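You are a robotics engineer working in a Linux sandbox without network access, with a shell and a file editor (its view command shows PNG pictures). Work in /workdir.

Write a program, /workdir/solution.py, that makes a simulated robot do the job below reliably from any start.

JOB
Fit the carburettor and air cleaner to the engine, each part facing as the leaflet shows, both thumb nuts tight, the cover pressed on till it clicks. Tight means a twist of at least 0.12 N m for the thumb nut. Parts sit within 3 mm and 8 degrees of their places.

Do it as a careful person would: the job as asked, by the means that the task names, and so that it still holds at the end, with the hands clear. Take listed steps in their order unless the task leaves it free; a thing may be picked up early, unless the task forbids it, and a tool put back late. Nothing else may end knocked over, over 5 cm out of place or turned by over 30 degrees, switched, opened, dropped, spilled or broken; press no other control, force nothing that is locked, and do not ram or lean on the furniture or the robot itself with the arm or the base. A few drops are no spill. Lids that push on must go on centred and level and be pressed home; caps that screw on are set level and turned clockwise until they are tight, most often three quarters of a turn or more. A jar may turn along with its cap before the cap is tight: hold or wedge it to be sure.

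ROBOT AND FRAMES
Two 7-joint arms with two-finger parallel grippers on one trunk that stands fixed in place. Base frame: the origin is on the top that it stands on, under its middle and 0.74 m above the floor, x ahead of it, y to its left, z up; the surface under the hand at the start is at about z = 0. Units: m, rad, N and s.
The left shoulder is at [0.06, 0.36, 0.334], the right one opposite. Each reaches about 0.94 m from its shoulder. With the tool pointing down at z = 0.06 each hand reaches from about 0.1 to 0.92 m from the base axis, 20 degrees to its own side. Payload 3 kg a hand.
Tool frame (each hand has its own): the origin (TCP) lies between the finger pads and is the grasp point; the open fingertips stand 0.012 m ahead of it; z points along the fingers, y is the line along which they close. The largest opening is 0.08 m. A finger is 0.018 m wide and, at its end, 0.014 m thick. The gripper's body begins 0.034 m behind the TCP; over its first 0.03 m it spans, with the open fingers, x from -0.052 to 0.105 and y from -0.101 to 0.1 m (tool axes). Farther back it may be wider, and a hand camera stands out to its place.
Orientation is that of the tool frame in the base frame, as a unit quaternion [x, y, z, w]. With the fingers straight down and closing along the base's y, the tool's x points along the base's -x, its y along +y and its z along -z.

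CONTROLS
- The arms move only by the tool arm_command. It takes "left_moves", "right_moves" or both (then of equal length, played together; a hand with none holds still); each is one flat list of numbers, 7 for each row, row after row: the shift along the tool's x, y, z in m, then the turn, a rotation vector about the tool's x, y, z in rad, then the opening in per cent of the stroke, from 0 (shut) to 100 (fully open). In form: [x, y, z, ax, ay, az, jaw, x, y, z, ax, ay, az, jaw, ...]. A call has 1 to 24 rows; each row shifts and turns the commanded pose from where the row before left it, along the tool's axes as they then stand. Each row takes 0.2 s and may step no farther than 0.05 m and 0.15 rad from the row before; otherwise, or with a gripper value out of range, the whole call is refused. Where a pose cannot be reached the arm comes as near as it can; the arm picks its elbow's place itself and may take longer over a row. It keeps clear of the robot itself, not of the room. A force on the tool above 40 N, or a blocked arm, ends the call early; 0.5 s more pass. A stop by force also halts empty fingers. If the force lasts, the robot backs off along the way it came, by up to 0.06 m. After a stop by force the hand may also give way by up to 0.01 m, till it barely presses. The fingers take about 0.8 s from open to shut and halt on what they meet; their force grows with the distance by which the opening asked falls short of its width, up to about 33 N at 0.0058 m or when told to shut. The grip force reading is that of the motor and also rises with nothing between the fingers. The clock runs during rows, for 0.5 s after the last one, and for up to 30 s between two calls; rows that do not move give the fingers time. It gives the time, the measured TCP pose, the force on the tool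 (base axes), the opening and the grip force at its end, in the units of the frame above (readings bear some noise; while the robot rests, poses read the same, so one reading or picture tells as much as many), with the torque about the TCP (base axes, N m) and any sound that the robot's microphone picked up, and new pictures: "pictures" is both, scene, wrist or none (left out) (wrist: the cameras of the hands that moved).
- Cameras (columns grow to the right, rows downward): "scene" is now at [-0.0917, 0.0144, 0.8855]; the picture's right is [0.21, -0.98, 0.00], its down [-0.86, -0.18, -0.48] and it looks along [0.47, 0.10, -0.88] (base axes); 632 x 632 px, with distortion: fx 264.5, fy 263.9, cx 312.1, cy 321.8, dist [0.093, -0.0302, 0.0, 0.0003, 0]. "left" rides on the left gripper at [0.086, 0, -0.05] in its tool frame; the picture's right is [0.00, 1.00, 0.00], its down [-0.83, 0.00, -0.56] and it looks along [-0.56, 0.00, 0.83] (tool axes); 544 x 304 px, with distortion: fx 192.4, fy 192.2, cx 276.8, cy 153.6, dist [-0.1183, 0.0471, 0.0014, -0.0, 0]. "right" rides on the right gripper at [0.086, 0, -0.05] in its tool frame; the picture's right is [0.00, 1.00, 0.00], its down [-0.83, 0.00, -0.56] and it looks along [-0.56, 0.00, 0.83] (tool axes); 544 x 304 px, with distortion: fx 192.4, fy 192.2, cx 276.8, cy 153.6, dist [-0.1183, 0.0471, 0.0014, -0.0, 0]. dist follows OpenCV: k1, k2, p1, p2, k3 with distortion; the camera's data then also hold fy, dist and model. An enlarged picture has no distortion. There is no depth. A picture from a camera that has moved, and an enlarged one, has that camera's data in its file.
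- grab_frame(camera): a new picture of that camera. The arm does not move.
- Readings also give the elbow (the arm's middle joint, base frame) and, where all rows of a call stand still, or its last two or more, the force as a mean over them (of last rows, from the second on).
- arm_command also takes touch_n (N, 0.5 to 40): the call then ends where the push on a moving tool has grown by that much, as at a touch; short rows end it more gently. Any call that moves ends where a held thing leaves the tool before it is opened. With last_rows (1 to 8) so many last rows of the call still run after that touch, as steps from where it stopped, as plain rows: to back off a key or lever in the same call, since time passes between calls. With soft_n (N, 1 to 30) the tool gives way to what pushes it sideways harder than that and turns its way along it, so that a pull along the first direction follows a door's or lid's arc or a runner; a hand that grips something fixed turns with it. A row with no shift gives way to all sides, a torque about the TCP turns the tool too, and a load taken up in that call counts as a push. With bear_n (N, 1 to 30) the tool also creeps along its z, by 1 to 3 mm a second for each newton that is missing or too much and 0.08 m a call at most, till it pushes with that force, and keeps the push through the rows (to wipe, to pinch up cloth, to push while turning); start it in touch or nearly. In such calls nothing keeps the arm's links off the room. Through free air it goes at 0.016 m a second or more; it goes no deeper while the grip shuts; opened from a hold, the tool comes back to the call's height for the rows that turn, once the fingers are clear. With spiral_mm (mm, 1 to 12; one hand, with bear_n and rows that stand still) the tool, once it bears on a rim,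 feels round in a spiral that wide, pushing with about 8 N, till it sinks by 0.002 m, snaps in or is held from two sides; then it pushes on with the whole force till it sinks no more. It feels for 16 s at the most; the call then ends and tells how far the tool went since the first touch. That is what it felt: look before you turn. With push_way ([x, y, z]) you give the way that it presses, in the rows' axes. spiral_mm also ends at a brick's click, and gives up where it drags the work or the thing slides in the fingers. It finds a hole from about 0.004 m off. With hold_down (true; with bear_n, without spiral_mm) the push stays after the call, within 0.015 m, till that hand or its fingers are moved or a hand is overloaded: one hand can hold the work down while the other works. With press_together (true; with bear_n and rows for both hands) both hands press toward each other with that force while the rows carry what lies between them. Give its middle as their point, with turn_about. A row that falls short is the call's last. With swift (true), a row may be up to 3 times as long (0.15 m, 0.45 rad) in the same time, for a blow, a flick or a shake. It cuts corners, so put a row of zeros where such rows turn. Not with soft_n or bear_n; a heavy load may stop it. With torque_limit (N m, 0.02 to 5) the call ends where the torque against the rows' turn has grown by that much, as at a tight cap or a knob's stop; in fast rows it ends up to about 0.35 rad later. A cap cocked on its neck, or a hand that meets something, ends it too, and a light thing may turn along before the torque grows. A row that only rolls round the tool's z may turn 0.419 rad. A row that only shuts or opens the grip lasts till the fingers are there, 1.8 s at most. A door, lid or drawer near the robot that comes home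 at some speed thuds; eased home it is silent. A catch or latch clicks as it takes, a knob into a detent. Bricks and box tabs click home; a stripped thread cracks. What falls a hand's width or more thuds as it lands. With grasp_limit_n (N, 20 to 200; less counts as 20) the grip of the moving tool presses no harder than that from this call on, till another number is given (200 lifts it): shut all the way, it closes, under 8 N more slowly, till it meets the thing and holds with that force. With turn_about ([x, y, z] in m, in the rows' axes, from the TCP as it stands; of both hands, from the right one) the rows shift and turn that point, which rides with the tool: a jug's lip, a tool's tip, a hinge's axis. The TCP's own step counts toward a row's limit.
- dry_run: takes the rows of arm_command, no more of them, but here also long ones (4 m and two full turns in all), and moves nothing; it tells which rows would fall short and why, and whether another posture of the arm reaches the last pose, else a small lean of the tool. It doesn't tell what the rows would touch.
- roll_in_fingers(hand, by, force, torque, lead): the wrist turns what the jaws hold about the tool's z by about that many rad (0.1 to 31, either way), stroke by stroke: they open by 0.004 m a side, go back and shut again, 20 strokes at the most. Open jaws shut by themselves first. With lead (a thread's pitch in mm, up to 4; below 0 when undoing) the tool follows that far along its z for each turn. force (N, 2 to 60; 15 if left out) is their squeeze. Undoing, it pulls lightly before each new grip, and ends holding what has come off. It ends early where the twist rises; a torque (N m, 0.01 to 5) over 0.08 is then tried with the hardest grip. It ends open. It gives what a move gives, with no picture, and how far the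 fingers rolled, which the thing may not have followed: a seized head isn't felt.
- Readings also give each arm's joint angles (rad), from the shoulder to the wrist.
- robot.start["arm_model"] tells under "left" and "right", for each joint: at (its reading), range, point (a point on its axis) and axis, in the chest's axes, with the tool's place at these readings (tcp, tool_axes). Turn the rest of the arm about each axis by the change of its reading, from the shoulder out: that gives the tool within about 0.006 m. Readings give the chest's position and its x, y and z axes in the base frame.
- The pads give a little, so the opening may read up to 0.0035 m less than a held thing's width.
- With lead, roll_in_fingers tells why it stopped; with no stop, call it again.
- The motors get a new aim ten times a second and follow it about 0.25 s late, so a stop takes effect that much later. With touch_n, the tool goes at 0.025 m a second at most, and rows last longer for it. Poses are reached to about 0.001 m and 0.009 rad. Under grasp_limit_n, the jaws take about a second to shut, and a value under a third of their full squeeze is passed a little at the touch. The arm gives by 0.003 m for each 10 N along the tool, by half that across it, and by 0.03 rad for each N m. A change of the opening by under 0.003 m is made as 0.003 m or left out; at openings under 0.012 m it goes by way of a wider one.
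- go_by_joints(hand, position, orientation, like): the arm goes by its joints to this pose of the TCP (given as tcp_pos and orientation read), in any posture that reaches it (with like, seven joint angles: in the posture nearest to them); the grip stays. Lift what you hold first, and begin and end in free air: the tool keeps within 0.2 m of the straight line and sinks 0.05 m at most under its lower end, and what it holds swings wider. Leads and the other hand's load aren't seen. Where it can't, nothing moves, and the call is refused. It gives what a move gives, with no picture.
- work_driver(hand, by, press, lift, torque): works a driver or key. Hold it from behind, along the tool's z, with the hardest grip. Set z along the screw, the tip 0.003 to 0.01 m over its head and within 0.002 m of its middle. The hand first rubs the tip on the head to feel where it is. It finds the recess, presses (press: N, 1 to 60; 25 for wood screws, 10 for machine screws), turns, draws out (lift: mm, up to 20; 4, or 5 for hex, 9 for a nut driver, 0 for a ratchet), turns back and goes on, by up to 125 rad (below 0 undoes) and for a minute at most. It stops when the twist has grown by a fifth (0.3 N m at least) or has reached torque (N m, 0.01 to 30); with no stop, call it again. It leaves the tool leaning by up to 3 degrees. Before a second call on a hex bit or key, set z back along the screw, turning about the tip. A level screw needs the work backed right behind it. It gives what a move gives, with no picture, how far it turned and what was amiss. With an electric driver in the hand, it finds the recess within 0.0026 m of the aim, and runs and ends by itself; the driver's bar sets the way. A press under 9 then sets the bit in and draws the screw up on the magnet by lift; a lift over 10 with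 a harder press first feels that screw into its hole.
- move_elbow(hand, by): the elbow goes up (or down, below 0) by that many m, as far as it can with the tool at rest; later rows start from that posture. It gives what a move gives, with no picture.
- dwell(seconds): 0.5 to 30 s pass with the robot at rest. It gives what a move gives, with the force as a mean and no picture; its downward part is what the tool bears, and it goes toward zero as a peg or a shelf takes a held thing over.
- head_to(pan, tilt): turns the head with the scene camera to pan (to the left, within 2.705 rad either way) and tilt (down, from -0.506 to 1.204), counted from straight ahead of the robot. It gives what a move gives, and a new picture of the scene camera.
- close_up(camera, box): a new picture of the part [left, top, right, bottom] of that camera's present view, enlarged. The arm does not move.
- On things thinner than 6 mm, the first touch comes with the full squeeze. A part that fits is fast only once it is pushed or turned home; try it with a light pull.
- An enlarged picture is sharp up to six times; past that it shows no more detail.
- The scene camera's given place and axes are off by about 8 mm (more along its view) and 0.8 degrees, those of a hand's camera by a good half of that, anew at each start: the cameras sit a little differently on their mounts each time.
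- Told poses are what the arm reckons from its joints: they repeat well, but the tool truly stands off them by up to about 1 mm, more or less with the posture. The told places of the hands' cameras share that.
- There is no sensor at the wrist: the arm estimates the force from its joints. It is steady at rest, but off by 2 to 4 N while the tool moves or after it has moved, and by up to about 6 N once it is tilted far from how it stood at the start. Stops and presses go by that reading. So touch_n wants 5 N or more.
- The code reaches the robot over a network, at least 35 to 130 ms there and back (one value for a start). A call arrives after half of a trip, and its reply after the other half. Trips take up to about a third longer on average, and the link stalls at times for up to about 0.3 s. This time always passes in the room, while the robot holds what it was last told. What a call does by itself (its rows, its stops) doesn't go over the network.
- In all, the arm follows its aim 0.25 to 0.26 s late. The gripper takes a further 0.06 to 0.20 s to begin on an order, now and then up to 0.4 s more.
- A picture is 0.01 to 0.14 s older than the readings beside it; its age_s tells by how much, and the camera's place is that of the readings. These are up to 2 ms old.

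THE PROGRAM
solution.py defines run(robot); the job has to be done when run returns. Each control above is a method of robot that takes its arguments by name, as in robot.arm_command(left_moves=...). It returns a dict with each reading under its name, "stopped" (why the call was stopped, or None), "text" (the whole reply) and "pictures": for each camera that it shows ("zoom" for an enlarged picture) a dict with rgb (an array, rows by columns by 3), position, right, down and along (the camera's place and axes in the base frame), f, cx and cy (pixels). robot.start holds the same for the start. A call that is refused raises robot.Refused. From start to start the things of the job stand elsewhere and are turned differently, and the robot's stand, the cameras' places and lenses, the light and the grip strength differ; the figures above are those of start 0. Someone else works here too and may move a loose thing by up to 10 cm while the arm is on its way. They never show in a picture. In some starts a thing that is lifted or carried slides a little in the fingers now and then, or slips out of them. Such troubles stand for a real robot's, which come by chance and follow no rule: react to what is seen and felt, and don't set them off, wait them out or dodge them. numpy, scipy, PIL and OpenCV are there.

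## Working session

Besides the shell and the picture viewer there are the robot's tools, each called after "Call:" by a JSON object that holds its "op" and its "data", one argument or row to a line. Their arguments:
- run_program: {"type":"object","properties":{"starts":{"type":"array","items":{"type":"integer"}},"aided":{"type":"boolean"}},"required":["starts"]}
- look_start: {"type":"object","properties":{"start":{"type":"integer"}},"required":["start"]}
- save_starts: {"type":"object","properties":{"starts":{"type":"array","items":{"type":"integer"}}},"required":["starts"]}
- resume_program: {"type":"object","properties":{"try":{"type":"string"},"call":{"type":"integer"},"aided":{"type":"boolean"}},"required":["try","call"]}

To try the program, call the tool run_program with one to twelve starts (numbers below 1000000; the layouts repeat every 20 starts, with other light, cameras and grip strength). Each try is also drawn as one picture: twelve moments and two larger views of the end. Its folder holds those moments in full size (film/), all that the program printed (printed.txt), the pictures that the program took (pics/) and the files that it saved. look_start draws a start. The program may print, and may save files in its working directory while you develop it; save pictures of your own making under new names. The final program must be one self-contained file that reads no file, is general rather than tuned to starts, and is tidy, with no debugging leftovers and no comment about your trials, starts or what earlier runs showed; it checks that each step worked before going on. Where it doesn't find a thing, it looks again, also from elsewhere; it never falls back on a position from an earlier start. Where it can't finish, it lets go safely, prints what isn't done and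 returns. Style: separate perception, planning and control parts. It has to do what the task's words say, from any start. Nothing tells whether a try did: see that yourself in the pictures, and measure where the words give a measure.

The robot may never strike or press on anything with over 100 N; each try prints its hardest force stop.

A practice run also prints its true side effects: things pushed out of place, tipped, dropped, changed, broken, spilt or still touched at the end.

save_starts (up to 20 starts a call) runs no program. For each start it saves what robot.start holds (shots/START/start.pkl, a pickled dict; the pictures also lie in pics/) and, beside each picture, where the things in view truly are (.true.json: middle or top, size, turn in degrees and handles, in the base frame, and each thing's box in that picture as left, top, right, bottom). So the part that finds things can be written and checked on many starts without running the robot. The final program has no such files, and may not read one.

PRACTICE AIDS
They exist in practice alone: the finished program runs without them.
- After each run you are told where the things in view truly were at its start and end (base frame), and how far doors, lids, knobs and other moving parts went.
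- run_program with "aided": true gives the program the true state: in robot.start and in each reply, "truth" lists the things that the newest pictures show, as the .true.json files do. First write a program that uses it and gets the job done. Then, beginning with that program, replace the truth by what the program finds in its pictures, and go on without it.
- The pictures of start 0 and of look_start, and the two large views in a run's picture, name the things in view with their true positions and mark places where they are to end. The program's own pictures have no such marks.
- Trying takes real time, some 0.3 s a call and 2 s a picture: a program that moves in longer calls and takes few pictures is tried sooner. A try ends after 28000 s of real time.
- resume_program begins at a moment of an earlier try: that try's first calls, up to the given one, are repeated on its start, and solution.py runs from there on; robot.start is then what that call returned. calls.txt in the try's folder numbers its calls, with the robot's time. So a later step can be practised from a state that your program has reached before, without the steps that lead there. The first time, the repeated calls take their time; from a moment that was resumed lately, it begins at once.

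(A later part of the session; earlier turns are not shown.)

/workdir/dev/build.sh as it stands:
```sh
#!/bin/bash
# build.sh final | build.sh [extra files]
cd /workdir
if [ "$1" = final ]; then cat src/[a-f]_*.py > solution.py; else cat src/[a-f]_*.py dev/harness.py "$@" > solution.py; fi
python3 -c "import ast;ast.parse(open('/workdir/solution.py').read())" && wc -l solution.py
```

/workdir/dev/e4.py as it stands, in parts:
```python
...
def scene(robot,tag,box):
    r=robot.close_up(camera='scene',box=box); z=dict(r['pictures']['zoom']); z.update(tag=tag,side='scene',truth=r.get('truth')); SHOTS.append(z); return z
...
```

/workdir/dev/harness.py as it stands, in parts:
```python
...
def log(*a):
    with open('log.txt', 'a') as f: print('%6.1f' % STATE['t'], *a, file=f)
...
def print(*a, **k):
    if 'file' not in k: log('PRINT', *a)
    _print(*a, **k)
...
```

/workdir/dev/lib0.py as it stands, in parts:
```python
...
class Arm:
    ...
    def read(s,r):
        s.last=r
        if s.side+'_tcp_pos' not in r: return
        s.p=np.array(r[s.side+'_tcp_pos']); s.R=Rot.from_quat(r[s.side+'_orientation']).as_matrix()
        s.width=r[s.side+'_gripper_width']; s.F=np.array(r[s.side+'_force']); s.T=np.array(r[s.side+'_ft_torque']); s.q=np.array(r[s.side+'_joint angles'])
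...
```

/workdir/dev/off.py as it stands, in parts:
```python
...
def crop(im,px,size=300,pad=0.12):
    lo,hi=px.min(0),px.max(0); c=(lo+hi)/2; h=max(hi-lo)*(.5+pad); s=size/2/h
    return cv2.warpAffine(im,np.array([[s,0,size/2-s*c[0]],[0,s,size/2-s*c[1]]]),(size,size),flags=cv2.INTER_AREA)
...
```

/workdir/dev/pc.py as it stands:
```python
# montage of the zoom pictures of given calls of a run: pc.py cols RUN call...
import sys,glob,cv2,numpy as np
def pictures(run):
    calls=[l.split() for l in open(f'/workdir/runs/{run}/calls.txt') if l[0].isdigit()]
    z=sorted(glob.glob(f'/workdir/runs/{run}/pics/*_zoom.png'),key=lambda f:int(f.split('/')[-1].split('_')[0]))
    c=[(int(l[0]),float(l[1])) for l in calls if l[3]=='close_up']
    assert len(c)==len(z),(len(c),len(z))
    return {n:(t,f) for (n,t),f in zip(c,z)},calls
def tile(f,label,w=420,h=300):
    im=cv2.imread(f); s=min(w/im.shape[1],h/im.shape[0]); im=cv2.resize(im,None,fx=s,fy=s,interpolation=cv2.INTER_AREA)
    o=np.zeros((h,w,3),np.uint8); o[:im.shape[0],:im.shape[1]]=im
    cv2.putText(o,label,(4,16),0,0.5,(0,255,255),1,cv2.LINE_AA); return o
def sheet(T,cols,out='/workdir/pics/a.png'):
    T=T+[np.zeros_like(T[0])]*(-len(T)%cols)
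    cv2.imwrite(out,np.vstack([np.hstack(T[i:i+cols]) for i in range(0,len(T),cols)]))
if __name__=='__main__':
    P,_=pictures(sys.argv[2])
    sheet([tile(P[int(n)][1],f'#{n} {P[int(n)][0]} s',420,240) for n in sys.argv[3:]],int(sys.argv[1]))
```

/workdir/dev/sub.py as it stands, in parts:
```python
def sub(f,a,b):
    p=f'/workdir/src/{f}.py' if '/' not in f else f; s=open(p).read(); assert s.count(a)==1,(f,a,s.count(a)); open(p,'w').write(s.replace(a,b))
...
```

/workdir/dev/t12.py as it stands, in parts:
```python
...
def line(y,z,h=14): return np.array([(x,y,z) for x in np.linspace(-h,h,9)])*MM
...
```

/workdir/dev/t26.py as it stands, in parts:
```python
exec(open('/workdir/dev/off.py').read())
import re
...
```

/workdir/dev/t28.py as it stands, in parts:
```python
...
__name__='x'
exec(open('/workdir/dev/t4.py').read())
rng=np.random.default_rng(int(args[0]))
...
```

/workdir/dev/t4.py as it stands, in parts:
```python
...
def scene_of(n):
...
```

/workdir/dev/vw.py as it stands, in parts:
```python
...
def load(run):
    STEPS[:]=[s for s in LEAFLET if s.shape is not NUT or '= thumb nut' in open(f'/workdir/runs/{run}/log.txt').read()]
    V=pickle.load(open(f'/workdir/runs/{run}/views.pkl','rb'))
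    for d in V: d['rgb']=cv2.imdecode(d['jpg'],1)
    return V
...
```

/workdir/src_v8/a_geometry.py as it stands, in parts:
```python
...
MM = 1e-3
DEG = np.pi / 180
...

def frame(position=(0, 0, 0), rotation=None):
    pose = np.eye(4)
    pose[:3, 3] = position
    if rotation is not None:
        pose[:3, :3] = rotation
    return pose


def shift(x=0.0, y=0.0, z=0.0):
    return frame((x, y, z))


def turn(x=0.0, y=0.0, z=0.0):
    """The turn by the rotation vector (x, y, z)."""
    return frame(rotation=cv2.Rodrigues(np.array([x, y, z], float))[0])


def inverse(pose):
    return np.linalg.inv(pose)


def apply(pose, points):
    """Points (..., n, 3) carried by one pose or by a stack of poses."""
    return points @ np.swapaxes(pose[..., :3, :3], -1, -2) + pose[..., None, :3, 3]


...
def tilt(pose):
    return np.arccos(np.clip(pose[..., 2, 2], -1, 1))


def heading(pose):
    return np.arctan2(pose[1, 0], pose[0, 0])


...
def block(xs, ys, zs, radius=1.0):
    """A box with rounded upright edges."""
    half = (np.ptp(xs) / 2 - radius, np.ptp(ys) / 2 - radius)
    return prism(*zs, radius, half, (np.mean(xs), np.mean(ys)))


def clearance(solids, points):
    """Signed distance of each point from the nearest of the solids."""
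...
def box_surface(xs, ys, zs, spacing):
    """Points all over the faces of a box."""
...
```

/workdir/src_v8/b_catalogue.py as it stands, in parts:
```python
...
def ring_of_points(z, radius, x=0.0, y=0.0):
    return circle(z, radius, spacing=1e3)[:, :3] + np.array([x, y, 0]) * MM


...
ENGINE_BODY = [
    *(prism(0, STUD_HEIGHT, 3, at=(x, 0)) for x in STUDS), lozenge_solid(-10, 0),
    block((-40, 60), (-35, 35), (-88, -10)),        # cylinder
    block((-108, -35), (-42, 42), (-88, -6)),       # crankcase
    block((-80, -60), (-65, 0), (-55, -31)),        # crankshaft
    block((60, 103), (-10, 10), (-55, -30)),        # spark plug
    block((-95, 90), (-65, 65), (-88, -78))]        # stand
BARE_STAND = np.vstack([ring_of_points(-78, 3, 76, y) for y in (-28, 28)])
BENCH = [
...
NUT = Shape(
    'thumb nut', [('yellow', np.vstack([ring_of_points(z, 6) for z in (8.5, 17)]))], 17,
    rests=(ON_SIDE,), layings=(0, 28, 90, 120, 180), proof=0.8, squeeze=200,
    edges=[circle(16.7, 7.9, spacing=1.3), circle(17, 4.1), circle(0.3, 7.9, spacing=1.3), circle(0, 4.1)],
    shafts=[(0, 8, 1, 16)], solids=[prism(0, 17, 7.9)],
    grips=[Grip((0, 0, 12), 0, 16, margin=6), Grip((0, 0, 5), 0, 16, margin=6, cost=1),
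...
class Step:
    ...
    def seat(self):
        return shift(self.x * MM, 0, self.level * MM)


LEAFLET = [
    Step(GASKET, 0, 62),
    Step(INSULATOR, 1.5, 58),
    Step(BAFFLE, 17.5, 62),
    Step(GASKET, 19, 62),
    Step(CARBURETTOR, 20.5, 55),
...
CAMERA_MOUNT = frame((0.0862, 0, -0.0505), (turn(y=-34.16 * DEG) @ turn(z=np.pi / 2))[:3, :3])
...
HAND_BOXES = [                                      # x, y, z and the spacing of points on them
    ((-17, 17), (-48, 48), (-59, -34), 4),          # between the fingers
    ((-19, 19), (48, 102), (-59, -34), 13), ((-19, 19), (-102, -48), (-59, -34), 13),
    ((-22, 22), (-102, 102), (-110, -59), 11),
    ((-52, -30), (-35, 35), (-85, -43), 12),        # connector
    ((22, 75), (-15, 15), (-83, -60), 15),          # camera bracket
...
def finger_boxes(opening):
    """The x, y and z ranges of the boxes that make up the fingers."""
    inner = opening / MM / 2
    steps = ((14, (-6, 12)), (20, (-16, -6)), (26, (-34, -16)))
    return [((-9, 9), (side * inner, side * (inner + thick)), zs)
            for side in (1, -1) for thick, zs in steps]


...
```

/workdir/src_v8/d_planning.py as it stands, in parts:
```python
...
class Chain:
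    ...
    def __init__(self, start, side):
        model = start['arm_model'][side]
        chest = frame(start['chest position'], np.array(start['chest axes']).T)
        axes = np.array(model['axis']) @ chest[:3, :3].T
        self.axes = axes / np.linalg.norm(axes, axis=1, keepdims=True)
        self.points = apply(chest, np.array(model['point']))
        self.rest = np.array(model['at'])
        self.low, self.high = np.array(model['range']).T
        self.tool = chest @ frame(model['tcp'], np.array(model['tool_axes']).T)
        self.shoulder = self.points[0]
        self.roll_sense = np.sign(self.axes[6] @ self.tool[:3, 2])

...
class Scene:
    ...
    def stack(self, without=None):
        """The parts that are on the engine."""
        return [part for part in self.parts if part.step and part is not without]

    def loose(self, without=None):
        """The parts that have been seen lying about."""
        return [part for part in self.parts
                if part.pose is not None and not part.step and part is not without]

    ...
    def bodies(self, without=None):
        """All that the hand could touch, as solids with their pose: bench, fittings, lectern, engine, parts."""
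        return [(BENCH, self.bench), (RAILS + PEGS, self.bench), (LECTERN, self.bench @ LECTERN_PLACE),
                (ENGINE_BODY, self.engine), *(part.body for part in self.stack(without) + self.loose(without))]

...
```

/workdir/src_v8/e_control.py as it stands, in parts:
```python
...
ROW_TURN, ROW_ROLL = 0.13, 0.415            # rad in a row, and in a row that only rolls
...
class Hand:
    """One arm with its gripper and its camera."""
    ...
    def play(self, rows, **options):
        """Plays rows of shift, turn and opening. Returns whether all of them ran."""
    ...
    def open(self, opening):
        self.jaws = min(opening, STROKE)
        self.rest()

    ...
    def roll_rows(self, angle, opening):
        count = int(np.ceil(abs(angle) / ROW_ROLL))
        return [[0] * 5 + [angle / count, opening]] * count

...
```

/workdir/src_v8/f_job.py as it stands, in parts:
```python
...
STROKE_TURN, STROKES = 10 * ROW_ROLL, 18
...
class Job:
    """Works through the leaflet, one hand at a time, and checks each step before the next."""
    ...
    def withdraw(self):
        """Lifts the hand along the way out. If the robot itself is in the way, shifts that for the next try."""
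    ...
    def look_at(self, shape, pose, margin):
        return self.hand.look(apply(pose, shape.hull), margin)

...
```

```bash
cd /workdir && cat > dev/t34.py <<'E'
exec(open('/workdir/dev/t4.py').read().split("if __name__")[0])
import json
sc=scene_of(2); print('engine',sc.engine[:3,3])
sc.parts[0].pose=sc.seat(LEAFLET[0]); sc.parts[0].step=LEAFLET[0]
ins=sc.parts[1]; ins.pose=shift(.334,-.087,.01)@turn(z=-3*DEG)
def report(tool,w):
    boxes=[('finger',box_surface(*b,2)) for b in finger_boxes(w)]+[(f'box{k}',box_surface(*b[:3],3)) for k,b in enumerate(HAND_BOXES)]
    names=['bench','rails','lectern','engine']+[p.shape.name for p in sc.stack(ins)+sc.loose(ins)]
    out=[]
    for bn,pts in boxes:
        for n,(solids,pose) in zip(names,sc.bodies(ins)):
            for i,s in enumerate(solids):
                d=clearance([s],apply(inverse(pose)@tool,pts)); k=d.argmin()
                out.append((d[k]*1e3,bn,n,i,pts[k]*1e3,apply(inverse(sc.engine)@tool,pts[k:k+1])[0]*1e3))
    for o in sorted(out,key=lambda o:o[0])[:8]: print('%.1f'%o[0],*o[1:])
tool=frame((.3343,-.0861,.0351),Rotation.from_quat([-0.213,0.977,-0.004,-0.006]).as_matrix())
for dz in (0,-.004,-.008): print('dz',dz); report(shift(z=dz)@tool,.054)
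exec(open('dev/pc.py').read().split("if __name__")[0])
P,_=pictures('030_start162')
for n in (100,131):
    j=json.load(open(P[n][1].replace('.png','.json'))); cam=frame(j['position'],np.array([j['right'],j['down'],j['along']]).T)
    t=cam@inverse(CAMERA_MOUNT); print('call',n,'tool',t[:3,3]*1e3,'heading',heading(t)/DEG,'tilt',180-tilt(t)/DEG)
    report(t@shift(z=.022),.054)
S=pickle.load(open('shots/2/start.pkl','rb')); print(S['arm_model']['right']['range'])
E
python3 dev/t34.py
```

```text
engine [0.38 0.05 0.1 ]
dz 0
5.9 finger engine 7 [-9. 41. 12.] [ 95.2  -49.7  -75.24]
9.2 box4 engine 6 [-52.  35. -43.] [ 82.19  -7.56 -20.79]
12.8 finger bench 1 [-9. 41. 12.] [ 95.2  -49.7  -75.24]
13.1 finger bench 1 [ -9. -27.  12.] [157.03 -21.4  -74.88]
15.4 box3 engine 3 [-22.  66. -59.] [ 66.32 -47.58  -4.55]
17.5 box1 engine 3 [-19.    66.   -53.44] [ 67.63 -50.36 -10.06]
20.7 finger engine 7 [-9. 47. -6.] [ 89.56 -52.02 -57.27]
22.1 box4 engine 3 [-52.  35. -52.] [ 82.1   -7.47 -11.79]
dz -0.004
5.2 finger engine 7 [-9. 41. 12.] [ 95.2  -49.7  -79.24]
5.2 box4 engine 6 [-52.  35. -43.] [ 82.19  -7.56 -24.79]
8.8 finger bench 1 [-9. 41. 12.] [ 95.2  -49.7  -79.24]
9.1 finger bench 1 [ -9. -27.  12.] [157.03 -21.4  -78.88]
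14.5 box3 engine 3 [-22.  66. -59.] [ 66.32 -47.58  -8.55]
16.7 finger engine 7 [-9. 47. -6.] [ 89.56 -52.02 -61.27]
17.5 box1 engine 3 [-19.    66.   -56.22] [ 67.6  -50.34 -11.29]
18.8 finger bench 0 [-9. 41. 12.] [ 95.2  -49.7  -79.24]
dz -0.008
1.2 box4 engine 6 [-52.  35. -43.] [ 82.19  -7.56 -28.79]
4.8 finger bench 1 [-9. 41. 12.] [ 95.2  -49.7  -83.24]
5.1 finger bench 1 [ -9. -27.  12.] [157.03 -21.4  -82.88]
5.2 finger engine 7 [-9. 41.  8.] [ 95.16 -49.66 -79.24]
12.7 finger engine 7 [-9. 47. -6.] [ 89.56 -52.02 -65.27]
14.4 box3 engine 3 [-22.  66. -62.] [ 66.29 -47.55  -9.55]
14.8 finger bench 0 [-9. 41. 12.] [ 95.2  -49.7  -83.24]
15.1 finger bench 0 [ -9. -27.  12.] [157.03 -21.4  -82.88]
call 100 tool [333.7  -88.09  52.29] heading 24.67135509099768 tilt 0.42898833662496827
7.2 finger engine 7 [  9. -41.  10.] [ 97.2  -50.2  -77.89]
8.1 finger bench 1 [  9. -41.  12.] [ 97.2  -50.2  -79.89]
8.4 finger bench 1 [ 9. 27. 12.] [159.   -21.82 -79.61]
14.0 box6 engine 6 [ 75. -15. -47.] [ 93.05  20.58 -20.85]
16.2 finger engine 7 [  9. -47.  -6.] [ 91.68 -52.72 -61.91]
16.6 box3 engine 3 [ 22. -69. -59.] [ 66.05 -50.13  -9.01]
18.1 finger bench 0 [  9. -41.  12.] [ 97.2  -50.2  -79.89]
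18.4 finger bench 0 [ 9. 27. 12.] [159.   -21.82 -79.61]
call 131 tool [334.05 -87.17  51.85] heading -155.83105743397132 tilt 0.1701198941935047
4.6 box4 engine 6 [-52.  35. -43.] [ 83.88  -7.8  -25.38]
6.2 finger engine 7 [-9. 41. 10.] [ 96.19 -49.58 -78.27]
7.7 finger bench 1 [-9. 41. 12.] [ 96.19 -49.59 -80.27]
7.9 finger bench 1 [ -9. -27.  12.] [158.23 -21.74 -80.12]
15.3 box3 engine 3 [-22.  69. -59.] [ 65.1  -49.07  -9.37]
15.7 finger engine 7 [-9. 47. -6.] [ 90.66 -52.01 -62.28]
17.7 finger bench 0 [-9. 41. 12.] [ 96.19 -49.59 -80.27]
17.9 finger bench 0 [ -9. -27.  12.] [158.23 -21.74 -80.12]
[[-2.86234, 2.86234], [-1.72788, 1.72788], [-2.86234, 2.86234], [0.10472, 3.03687], [-2.86234, 2.86234], [-0.57596, 3.12414], [-3.64774, 2.07694]]
```

```bash
cd /workdir && cat > dev/t35.py <<'E'
exec(open('/workdir/dev/off.py').read())
import json
exec(open('dev/pc.py').read().split("if __name__")[0].replace('def tile','def tile2').replace('def sheet','def sheet2'))
P,_=pictures('030_start162'); eng=shift(.375,.05,.098)@turn(z=-np.pi/2)
ims=[]
for n in (94,98,100,129,131,163):
    j=json.load(open(P[n][1].replace('.png','.json'))); cam=frame(j['position'],np.array([j['right'],j['down'],j['along']]).T)
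    im=cv2.imread(P[n][1]); k=640/im.shape[1]; im=cv2.resize(im,None,fx=k,fy=k)
    def px(p):
        l=apply(inverse(cam)@eng,np.array(p,float)*MM); return (l[:,:2]/l[:,2:]*j['f']+(j['cx'],j['cy']))*k
    for poly in ([(60,-65,-78),(90,-65,-78),(90,65,-78),(60,65,-78)],[(60,-10,-42),(103,-10,-42),(103,10,-42),(60,10,-42)]):
        cv2.polylines(im,[px(poly).astype(np.int32)],False,(0,255,255),1,cv2.LINE_AA)
    cv2.polylines(im,[px([(100,-65,-78),(100,65,-78)]).astype(np.int32)],False,(255,0,255),1,cv2.LINE_AA)
    o=np.zeros((360,640,3),np.uint8); o[:min(360,len(im))]=im[:360]; ims.append(o[...,::-1])
tile(ims,2)
E
python3 dev/t35.py && echo ok; cat shots/2/pics/*scene*.true.json | python3 -c "
import json,sys
T=json.load(sys.stdin); T=T if isinstance(T,list) else T.get('things',T)
print([t for t in T if 'engine' in t['name']])"
```

```text
ok
[{'name': 'short engine', 'centre': [0.375, 0.055, 0.09], 'size': [0.21, 0.13, 0.159], 'yaw': -90.0, 'tilt': 0, 'foot_top_z': [0.01, 0.169], 'box': [271, 297, 326, 334]}]
```

View /workdir/pics/a.png

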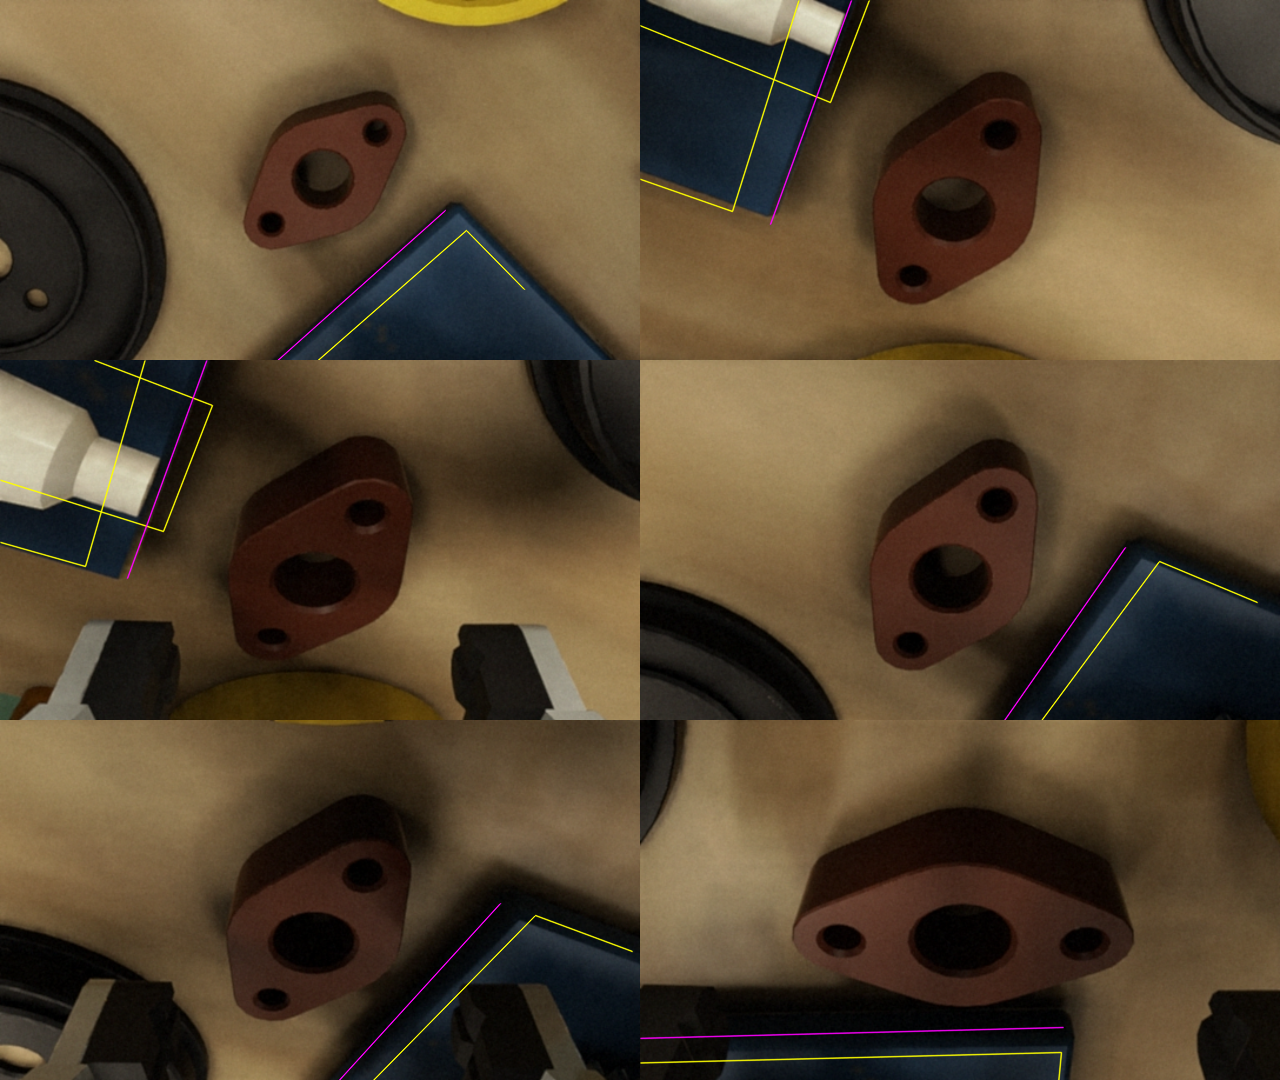

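```bash
cd /workdir; cat > dev/t36.py <<'E'
exec(open('/workdir/dev/off.py').read())
V=pickle.load(open('runs/029_start143/views.pkl','rb')); eng=shift(.375,.05,.098)@turn(z=-np.pi/2)
mount={d['side']:d['mount'] for d in V}; ims=[]
for d in V:
    if d['tag'] not in('find_engine','overview'): continue
    cam=d['tool']@mount[d['side']]; im=cv2.imdecode(d['jpg'],1); k=3
    im=cv2.resize(im,None,fx=k,fy=k,interpolation=cv2.INTER_CUBIC)
    def px(p):
        l=apply(inverse(cam)@eng,np.array(p,float)*MM); return (l[:,:2]/l[:,2:]*d['f']+(d['cx']+.5,d['cy']+.5))*k-.5
    p=px([(-110,-65,-76),(100,-65,-76),(100,65,-76),(-110,65,-76)])
    cv2.polylines(im,[(p*16).astype(np.int32)],True,(255,255,0),1,cv2.LINE_AA,4)
    ims.append(crop(im,p,420,0.08))
tile(ims[:6],3)
E
python3 dev/t36.py && echo ok; grep -h -E "left the tool|shifted in the fingers|not in the fingers" runs/0{21,27,28,29,30}_start*/printed.txt | cut -d: -f1,2 | sed -E 's/ in row [0-9]+//' | sort | uniq -c; for f in runs/0{21,27,28,29,30}_start*/printed.txt; do n=$(grep -E "left the tool|shifted in the fingers|not in the fingers" $f | cut -d: -f1 | tr '\n' ','); [ -n "$n" ] && echo "$(dirname $f | cut -d/ -f2) $n"; done; cat dev/slips.py
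```

```text
ok
      2 baffle plate: stopped (left hand)
      2 carburettor: it has shifted in the fingers
      4 carburettor: stopped (left hand)
      1 filter base: it has shifted in the fingers
      2 filter base: it is not in the fingers as it should be
      7 filter base: stopped (right hand)
      1 filter cover: it has shifted in the fingers
      3 filter cover: it is not in the fingers as it should be
      1 filter cover: stopped (left hand)
      3 filter cover: stopped (right hand)
      3 filter element: it is not in the fingers as it should be
      5 filter element: stopped (right hand)
      1 pre-filter sleeve: it is not in the fingers as it should be
      2 thumb nut: stopped (left hand)
      2 thumb nut: stopped (right hand)
021_start84 filter element,
021_start88 filter base,filter base,filter base,
021_start93 filter base,filter base,filter base,
027_start118 filter cover,
027_start119 baffle plate,carburettor,filter cover,filter cover,
027_start120 thumb nut,thumb nut,thumb nut,
027_start121 pre-filter sleeve,
027_start127 filter base,filter base,filter base,filter cover,
028_start133 filter cover,filter cover,
028_start135 baffle plate,carburettor,filter cover,filter cover,
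028_start139 carburettor,
028_start140 carburettor,
029_start141 filter element,
029_start147 filter element,filter element,
029_start148 thumb nut,
030_start153 filter element,
030_start158 filter element,
030_start160 filter element,filter element,
030_start162 filter base,
030_start164 carburettor,carburettor,
import re,glob,sys,collections
N=collections.Counter(); S=collections.Counter()
for f in sorted(sum([glob.glob(f'runs/{r}_start*/log.txt') for r in sys.argv[1:]],[])):
    part=None; grip=None; out=[]
    for l in open(f):
        m=re.search(r'PLAN (.*) (left|right) angle',l)
        if m: part=m[1]
        m=re.search(r'^ *(\S+) #\d+ . arm 2 \{.grasp_limit_n.: (\S+)\} p \[([^]]*)\].* w (\S+) g (\S+)',l)
        if m and float(m[4])>1:
            grip=[part,float(m[1]),float(m[3].split()[2]),float(m[4]),float(m[5]),'']; out.append(grip); N[part]+=1
        if 'DROP' in l and grip: grip[5]='test'; grip=None
        if grip and ('left the tool' in l and '#' in l):
            grip[5]='SLIP after %.1f s'%(float(l.split()[0])-grip[1]); S[part]+=1; grip=None
    for g in out:
        if 'SLIP' in g[5] or g[0]=='filter base' and 'base' in sys.argv: print(f[5:-8],*g)
print({k:(S[k],N[k]) for k in N})
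```

View /workdir/pics/a.png

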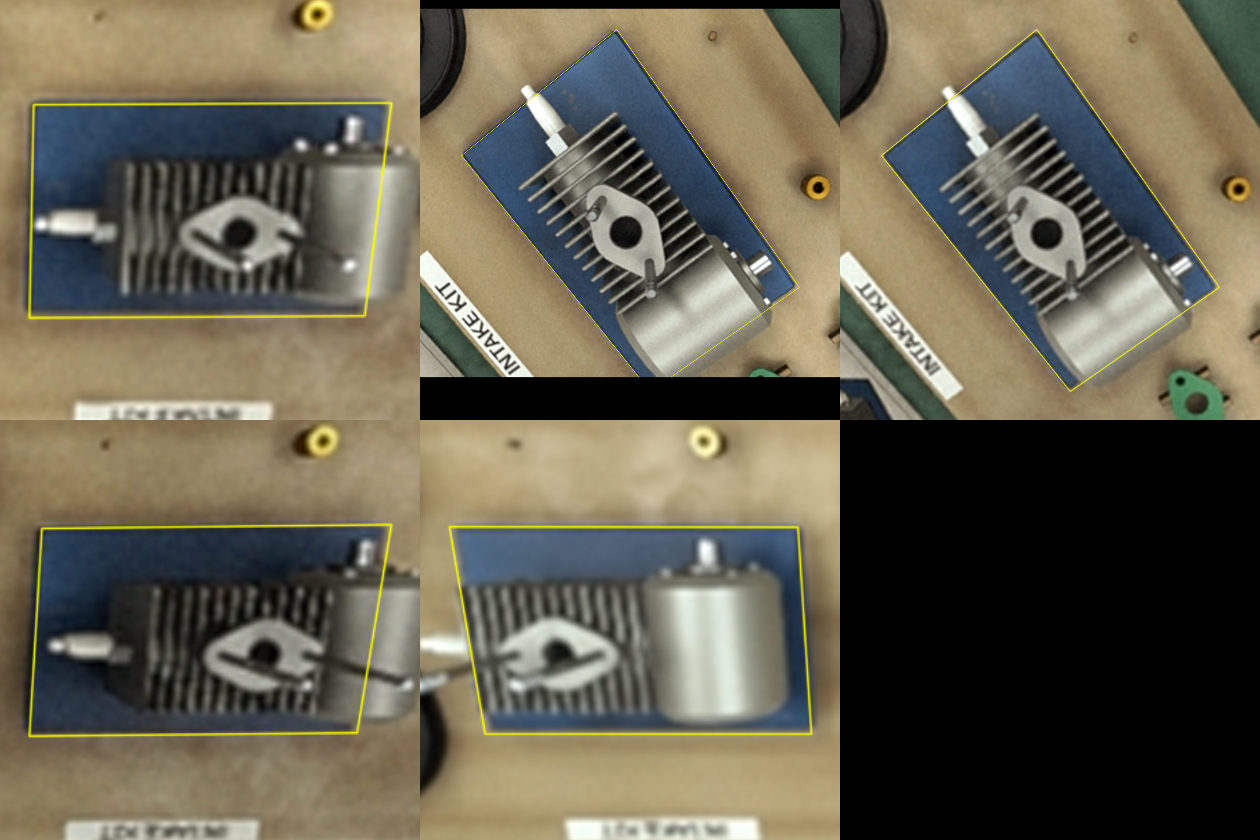

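```bash
cd /workdir && python3 - <<'E'
exec(open('dev/sub.py').read())
s=open('src/b_catalogue.py').read()
s=s.replace("    block((-95, 90), (-65, 65), (-88, -78))]        # stand","    block((-110, 100), (-65, 65), (-88, -76))]      # stand").replace("ring_of_points(-78, 3, 76, y)","ring_of_points(-76, 3, 76, y)")
open('src/b_catalogue.py','w').write(s)
E
diff src_v8/b_catalogue.py src/b_catalogue.py; cat > dev/t37.py <<'E'
exec(open('/workdir/dev/off.py').read())
# silhouettes of the modelled engine over pictures that show it from many sides
ims=[]
def draw(im,px,solids):
    m=np.zeros(im.shape[:2],np.uint8)
    for lo,hi,r,hx,hy,ax,ay,_,_ in solids:
        c=np.array([(ax+sx*(hx+r),ay+sy*(hy+r),z) for sx in(-1,1) for sy in(-1,1) for z in(lo,hi)])
        p=px(c)
        for a in range(8):
            for b in range(a):
                if bin(a^b).count('1')==1 and (a&1 or b&1): cv2.line(im,tuple((p[a]*16).astype(int)),tuple((p[b]*16).astype(int)),(255,255,0) if a&1 and b&1 else (255,120,0),1,cv2.LINE_AA,4)
for run,y0 in (('029_start143',.05),('029_start159',0),('029_start150',.15),('029_start145',-.1)):
    try: V=pickle.load(open(f'runs/{run}/views.pkl','rb'))
    except FileNotFoundError: continue
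    eng=shift(.375,y0,.098)@turn(z=-np.pi/2); mount={d['side']:d['mount'] for d in V}
    for d in V:
        if d['tag'] not in('overview','find_engine'): continue
        cam=d['tool']@mount[d['side']]; im=cv2.imdecode(d['jpg'],1); k=4
        im=cv2.resize(im,None,fx=k,fy=k,interpolation=cv2.INTER_CUBIC)
        def px(p):
            l=apply(inverse(cam)@eng,p); return (l[:,:2]/l[:,2:]*d['f']+(d['cx']+.5,d['cy']+.5))*k-.5
        draw(im,px,ENGINE_BODY[3:7])
        ims.append((run,d['tag'],crop(im,px(np.array([(-.11,-.065,-.076),(.1,.065,-.076),(-.11,.065,0),(.1,-.065,0)])),620,0.05)))
print([(i,r,t) for i,(r,t,_) in enumerate(ims)])
tile([ims[int(k)][2] for k in sys.argv[1:]],2)
E
python3 dev/t37.py 2 4 0 7 && echo ok
```

```text
122,123c122,123
<     block((-95, 90), (-65, 65), (-88, -78))]        # stand
< BARE_STAND = np.vstack([ring_of_points(-78, 3, 76, y) for y in (-28, 28)])
---
>     block((-110, 100), (-65, 65), (-88, -76))]      # stand
> BARE_STAND = np.vstack([ring_of_points(-76, 3, 76, y) for y in (-28, 28)])
[(0, '029_start143', 'overview'), (1, '029_start143', 'find_engine'), (2, '029_start143', 'find_engine'), (3, '029_start143', 'overview'), (4, '029_start143', 'overview'), (5, '029_start150', 'overview'), (6, '029_start150', 'find_engine'), (7, '029_start150', 'find_engine'), (8, '029_start150', 'overview'), (9, '029_start150', 'overview'), (10, '029_start150', 'overview'), (11, '029_start150', 'overview'), (12, '029_start145', 'overview'), (13, '029_start145', 'find_engine'), (14, '029_start145', 'find_engine'), (15, '029_start145', 'overview'), (16, '029_start145', 'overview'), (17, '029_start145', 'overview'), (18, '029_start145', 'overview'), (19, '029_start145', 'overview'), (20, '029_start145', 'overview')]
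ok
```

View /workdir/pics/a.png

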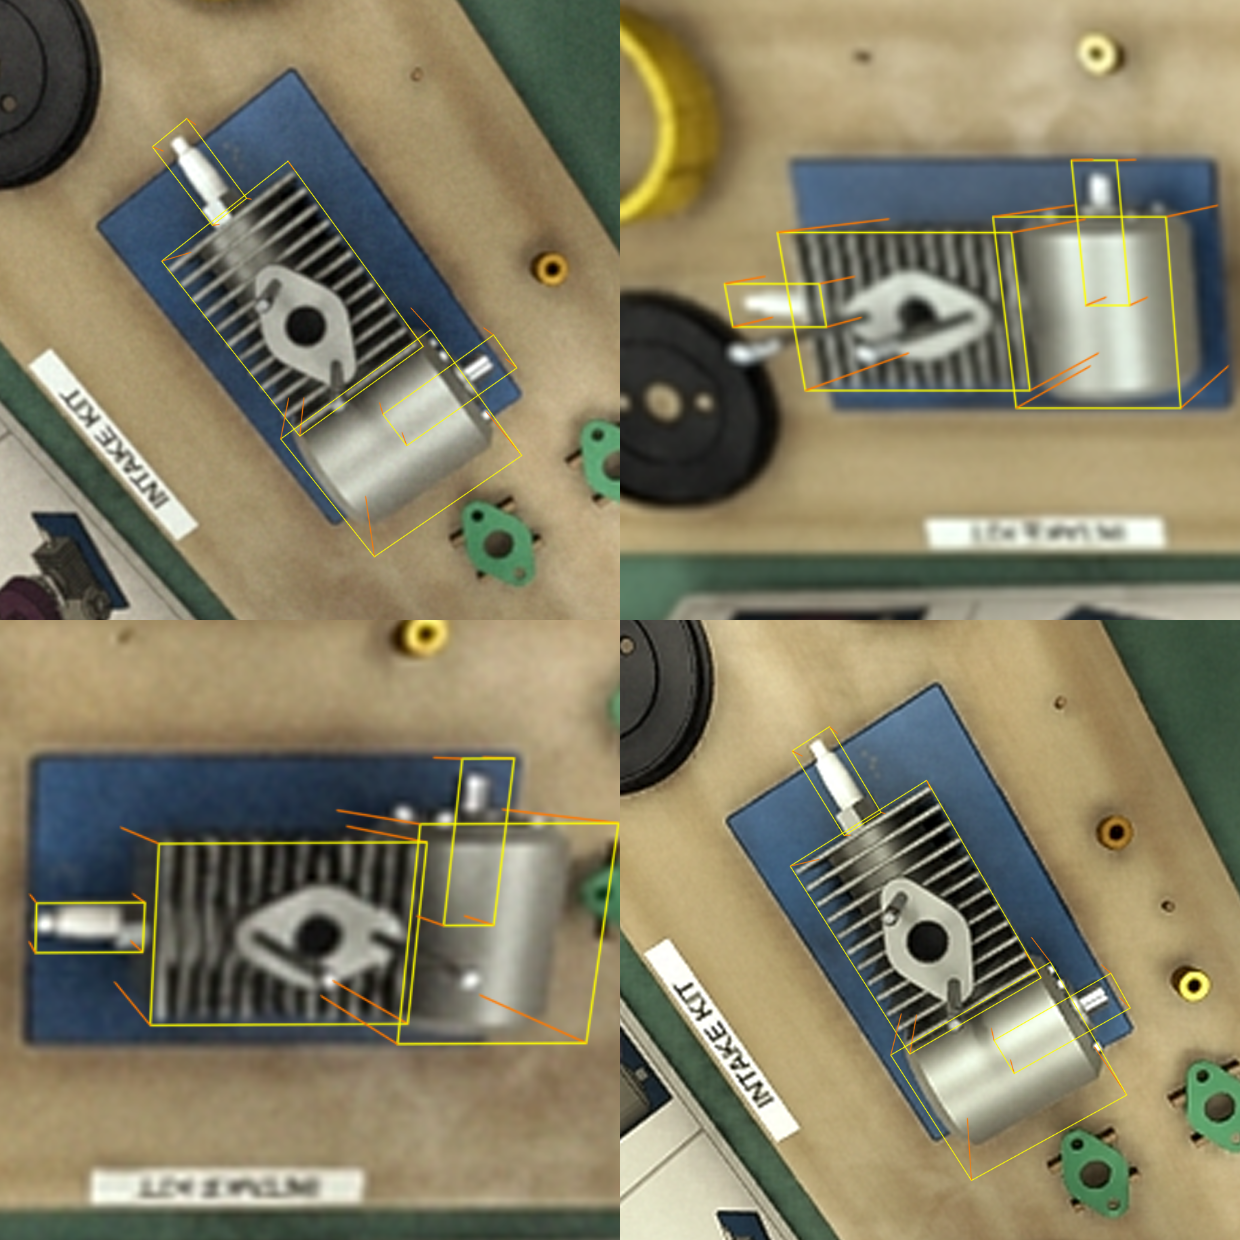

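```bash
cd /workdir && (python3 dev/t4.py 0 1 2 3 4 5 6 7 8 9 > /tmp/a.txt & python3 dev/t4.py 10 11 12 13 14 15 16 17 18 19 > /tmp/b.txt; wait); cat /tmp/a.txt /tmp/b.txt | grep -E "layout|NONE|kind [1-9]|missing" | cut -c1-150 | tr '\n' '|' | sed 's/|layout/\nlayout/g' | cut -c1-260; echo
cat > dev/x11.py <<'E'
# measure the twist that each finished nut stands
_note = Hand.note
def note(self, reply, aim=None):
    _note(self, reply, aim); self.twist, self.squeeze = reply[self.side + '_ft_torque'][2], reply[self.side + '_grip_force']
Hand.note = note
_tighten = Job.tighten
def tighten(self, part, nut):
    self.withdraw = lambda: None
    try: _tighten(self, part, nut)
    finally: del self.withdraw
    hand, seat = self.hand, self.scene.seat(part.step)
    def yaw():
        T = [t for t in self.look_at(NUT, seat, 0.008).truth or [] if t['name'] == 'thumb nut']
        return min(T, key=lambda t: np.linalg.norm(seat[:3, 3] - t['centre']))['yaw'] if T else np.nan
    y0, opening, R, g = yaw(), hand.jaws, {0: [], 1: []}, []
    for gripping in (0, 1, 0, 1):
        jaw = 0 if gripping else opening
        if gripping: hand.play([[0] * 7] * 2, grasp_limit_n=200); g.append(hand.squeeze)
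        for k in range(10):
            hand.play([[0] * 5 + [ROW_ROLL, jaw]]); R[gripping].append(hand.twist)
        hand.play([[0] * 6 + [opening]] + hand.roll_rows(-STROKE_TURN, opening))
    y1 = yaw()
    r = hand.robot.roll_in_fingers(hand=hand.side, by=0.6, force=60, torque=0.12); hand.note(r)
    log('TWIST', repr(dict(grip=float(np.mean(g)), free=R[0], held=R[1], yaws=(y0, y1, yaw()), reached='rose' in (r['stopped'] or ''))))
    self.withdraw()
Job.tighten = tighten
E
dev/build.sh dev/x11.py
```

```text
layout 0|  insulator block   1.2s kind 1 left  ang  27 relpitch  60 tilt 40 cost 4.14+0.13 drop  7 back  86 [-1.8  0.6  2.2  2.5 -0.8  1.8  0.2] [415. 490.  10|  thumb nut         1.8s kind 3 right ang   0 relpitch  97 tilt  7 cost 2.01+0.02 drop  0 back  27 [
layout 1|  insulator block   1.4s kind 1 left  ang  27 relpitch  45 tilt 31 cost 2.84+0.16 drop  1 back  66 [-2.2  0.6  2.2  2.4 -0.6  1.7  0.1] [295. 310.  10
layout 2|  insulator block   0.9s kind 1 left  ang  90 relpitch  60 tilt 39 cost 3.18+0.16 drop  8 back  70 [-0.2 -0.2 -0.2  2.4  0.1  1.6 -0.1] [295. 310.  10
layout 3|  insulator block   1.4s kind 1 left  ang   0 relpitch  45 tilt 35 cost 2.34+0.05 drop  1 back  69 [ 1.  -0.3 -0.6  2.4  0.   1.6  0.4] [415. 270.  10
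layout 4|  insulator block   1.2s kind 1 left  ang  90 relpitch  52 tilt 27 cost 2.92+0.08 drop  1 back  60 [-0.4 -0.5  0.9  2.5  0.3  1.5 -0. ] [295. 210.  10
layout 5
layout 6
layout 7
layout 8|  insulator block   1.2s kind 1 left  ang -27 relpitch  52 tilt 38 cost 2.73+0.07 drop  1 back  76 [-0.2 -0.2 -0.1  2.4  0.1  1.6 -0. ] [295. 310.  10
layout 9
layout 10
layout 11
layout 12
layout 13|  insulator block   1.2s kind 1 left  ang  27 relpitch  52 tilt 38 cost 2.58+0.13 drop  2 back  76 [ 0.4 -0.2 -0.   2.3 -0.   1.7  0.1] [295. 310.  10
layout 14|  insulator block   1.0s kind 1 left  ang  90 relpitch  60 tilt 40 cost 3.08+0.15 drop  8 back  70 [-0.2 -0.2 -0.1  2.3  0.   1.7 -0.1] [335. 310.  10
layout 15
layout 16
layout 17
layout 18
layout 19|  missing thumb nut|

2025 solution.py
```

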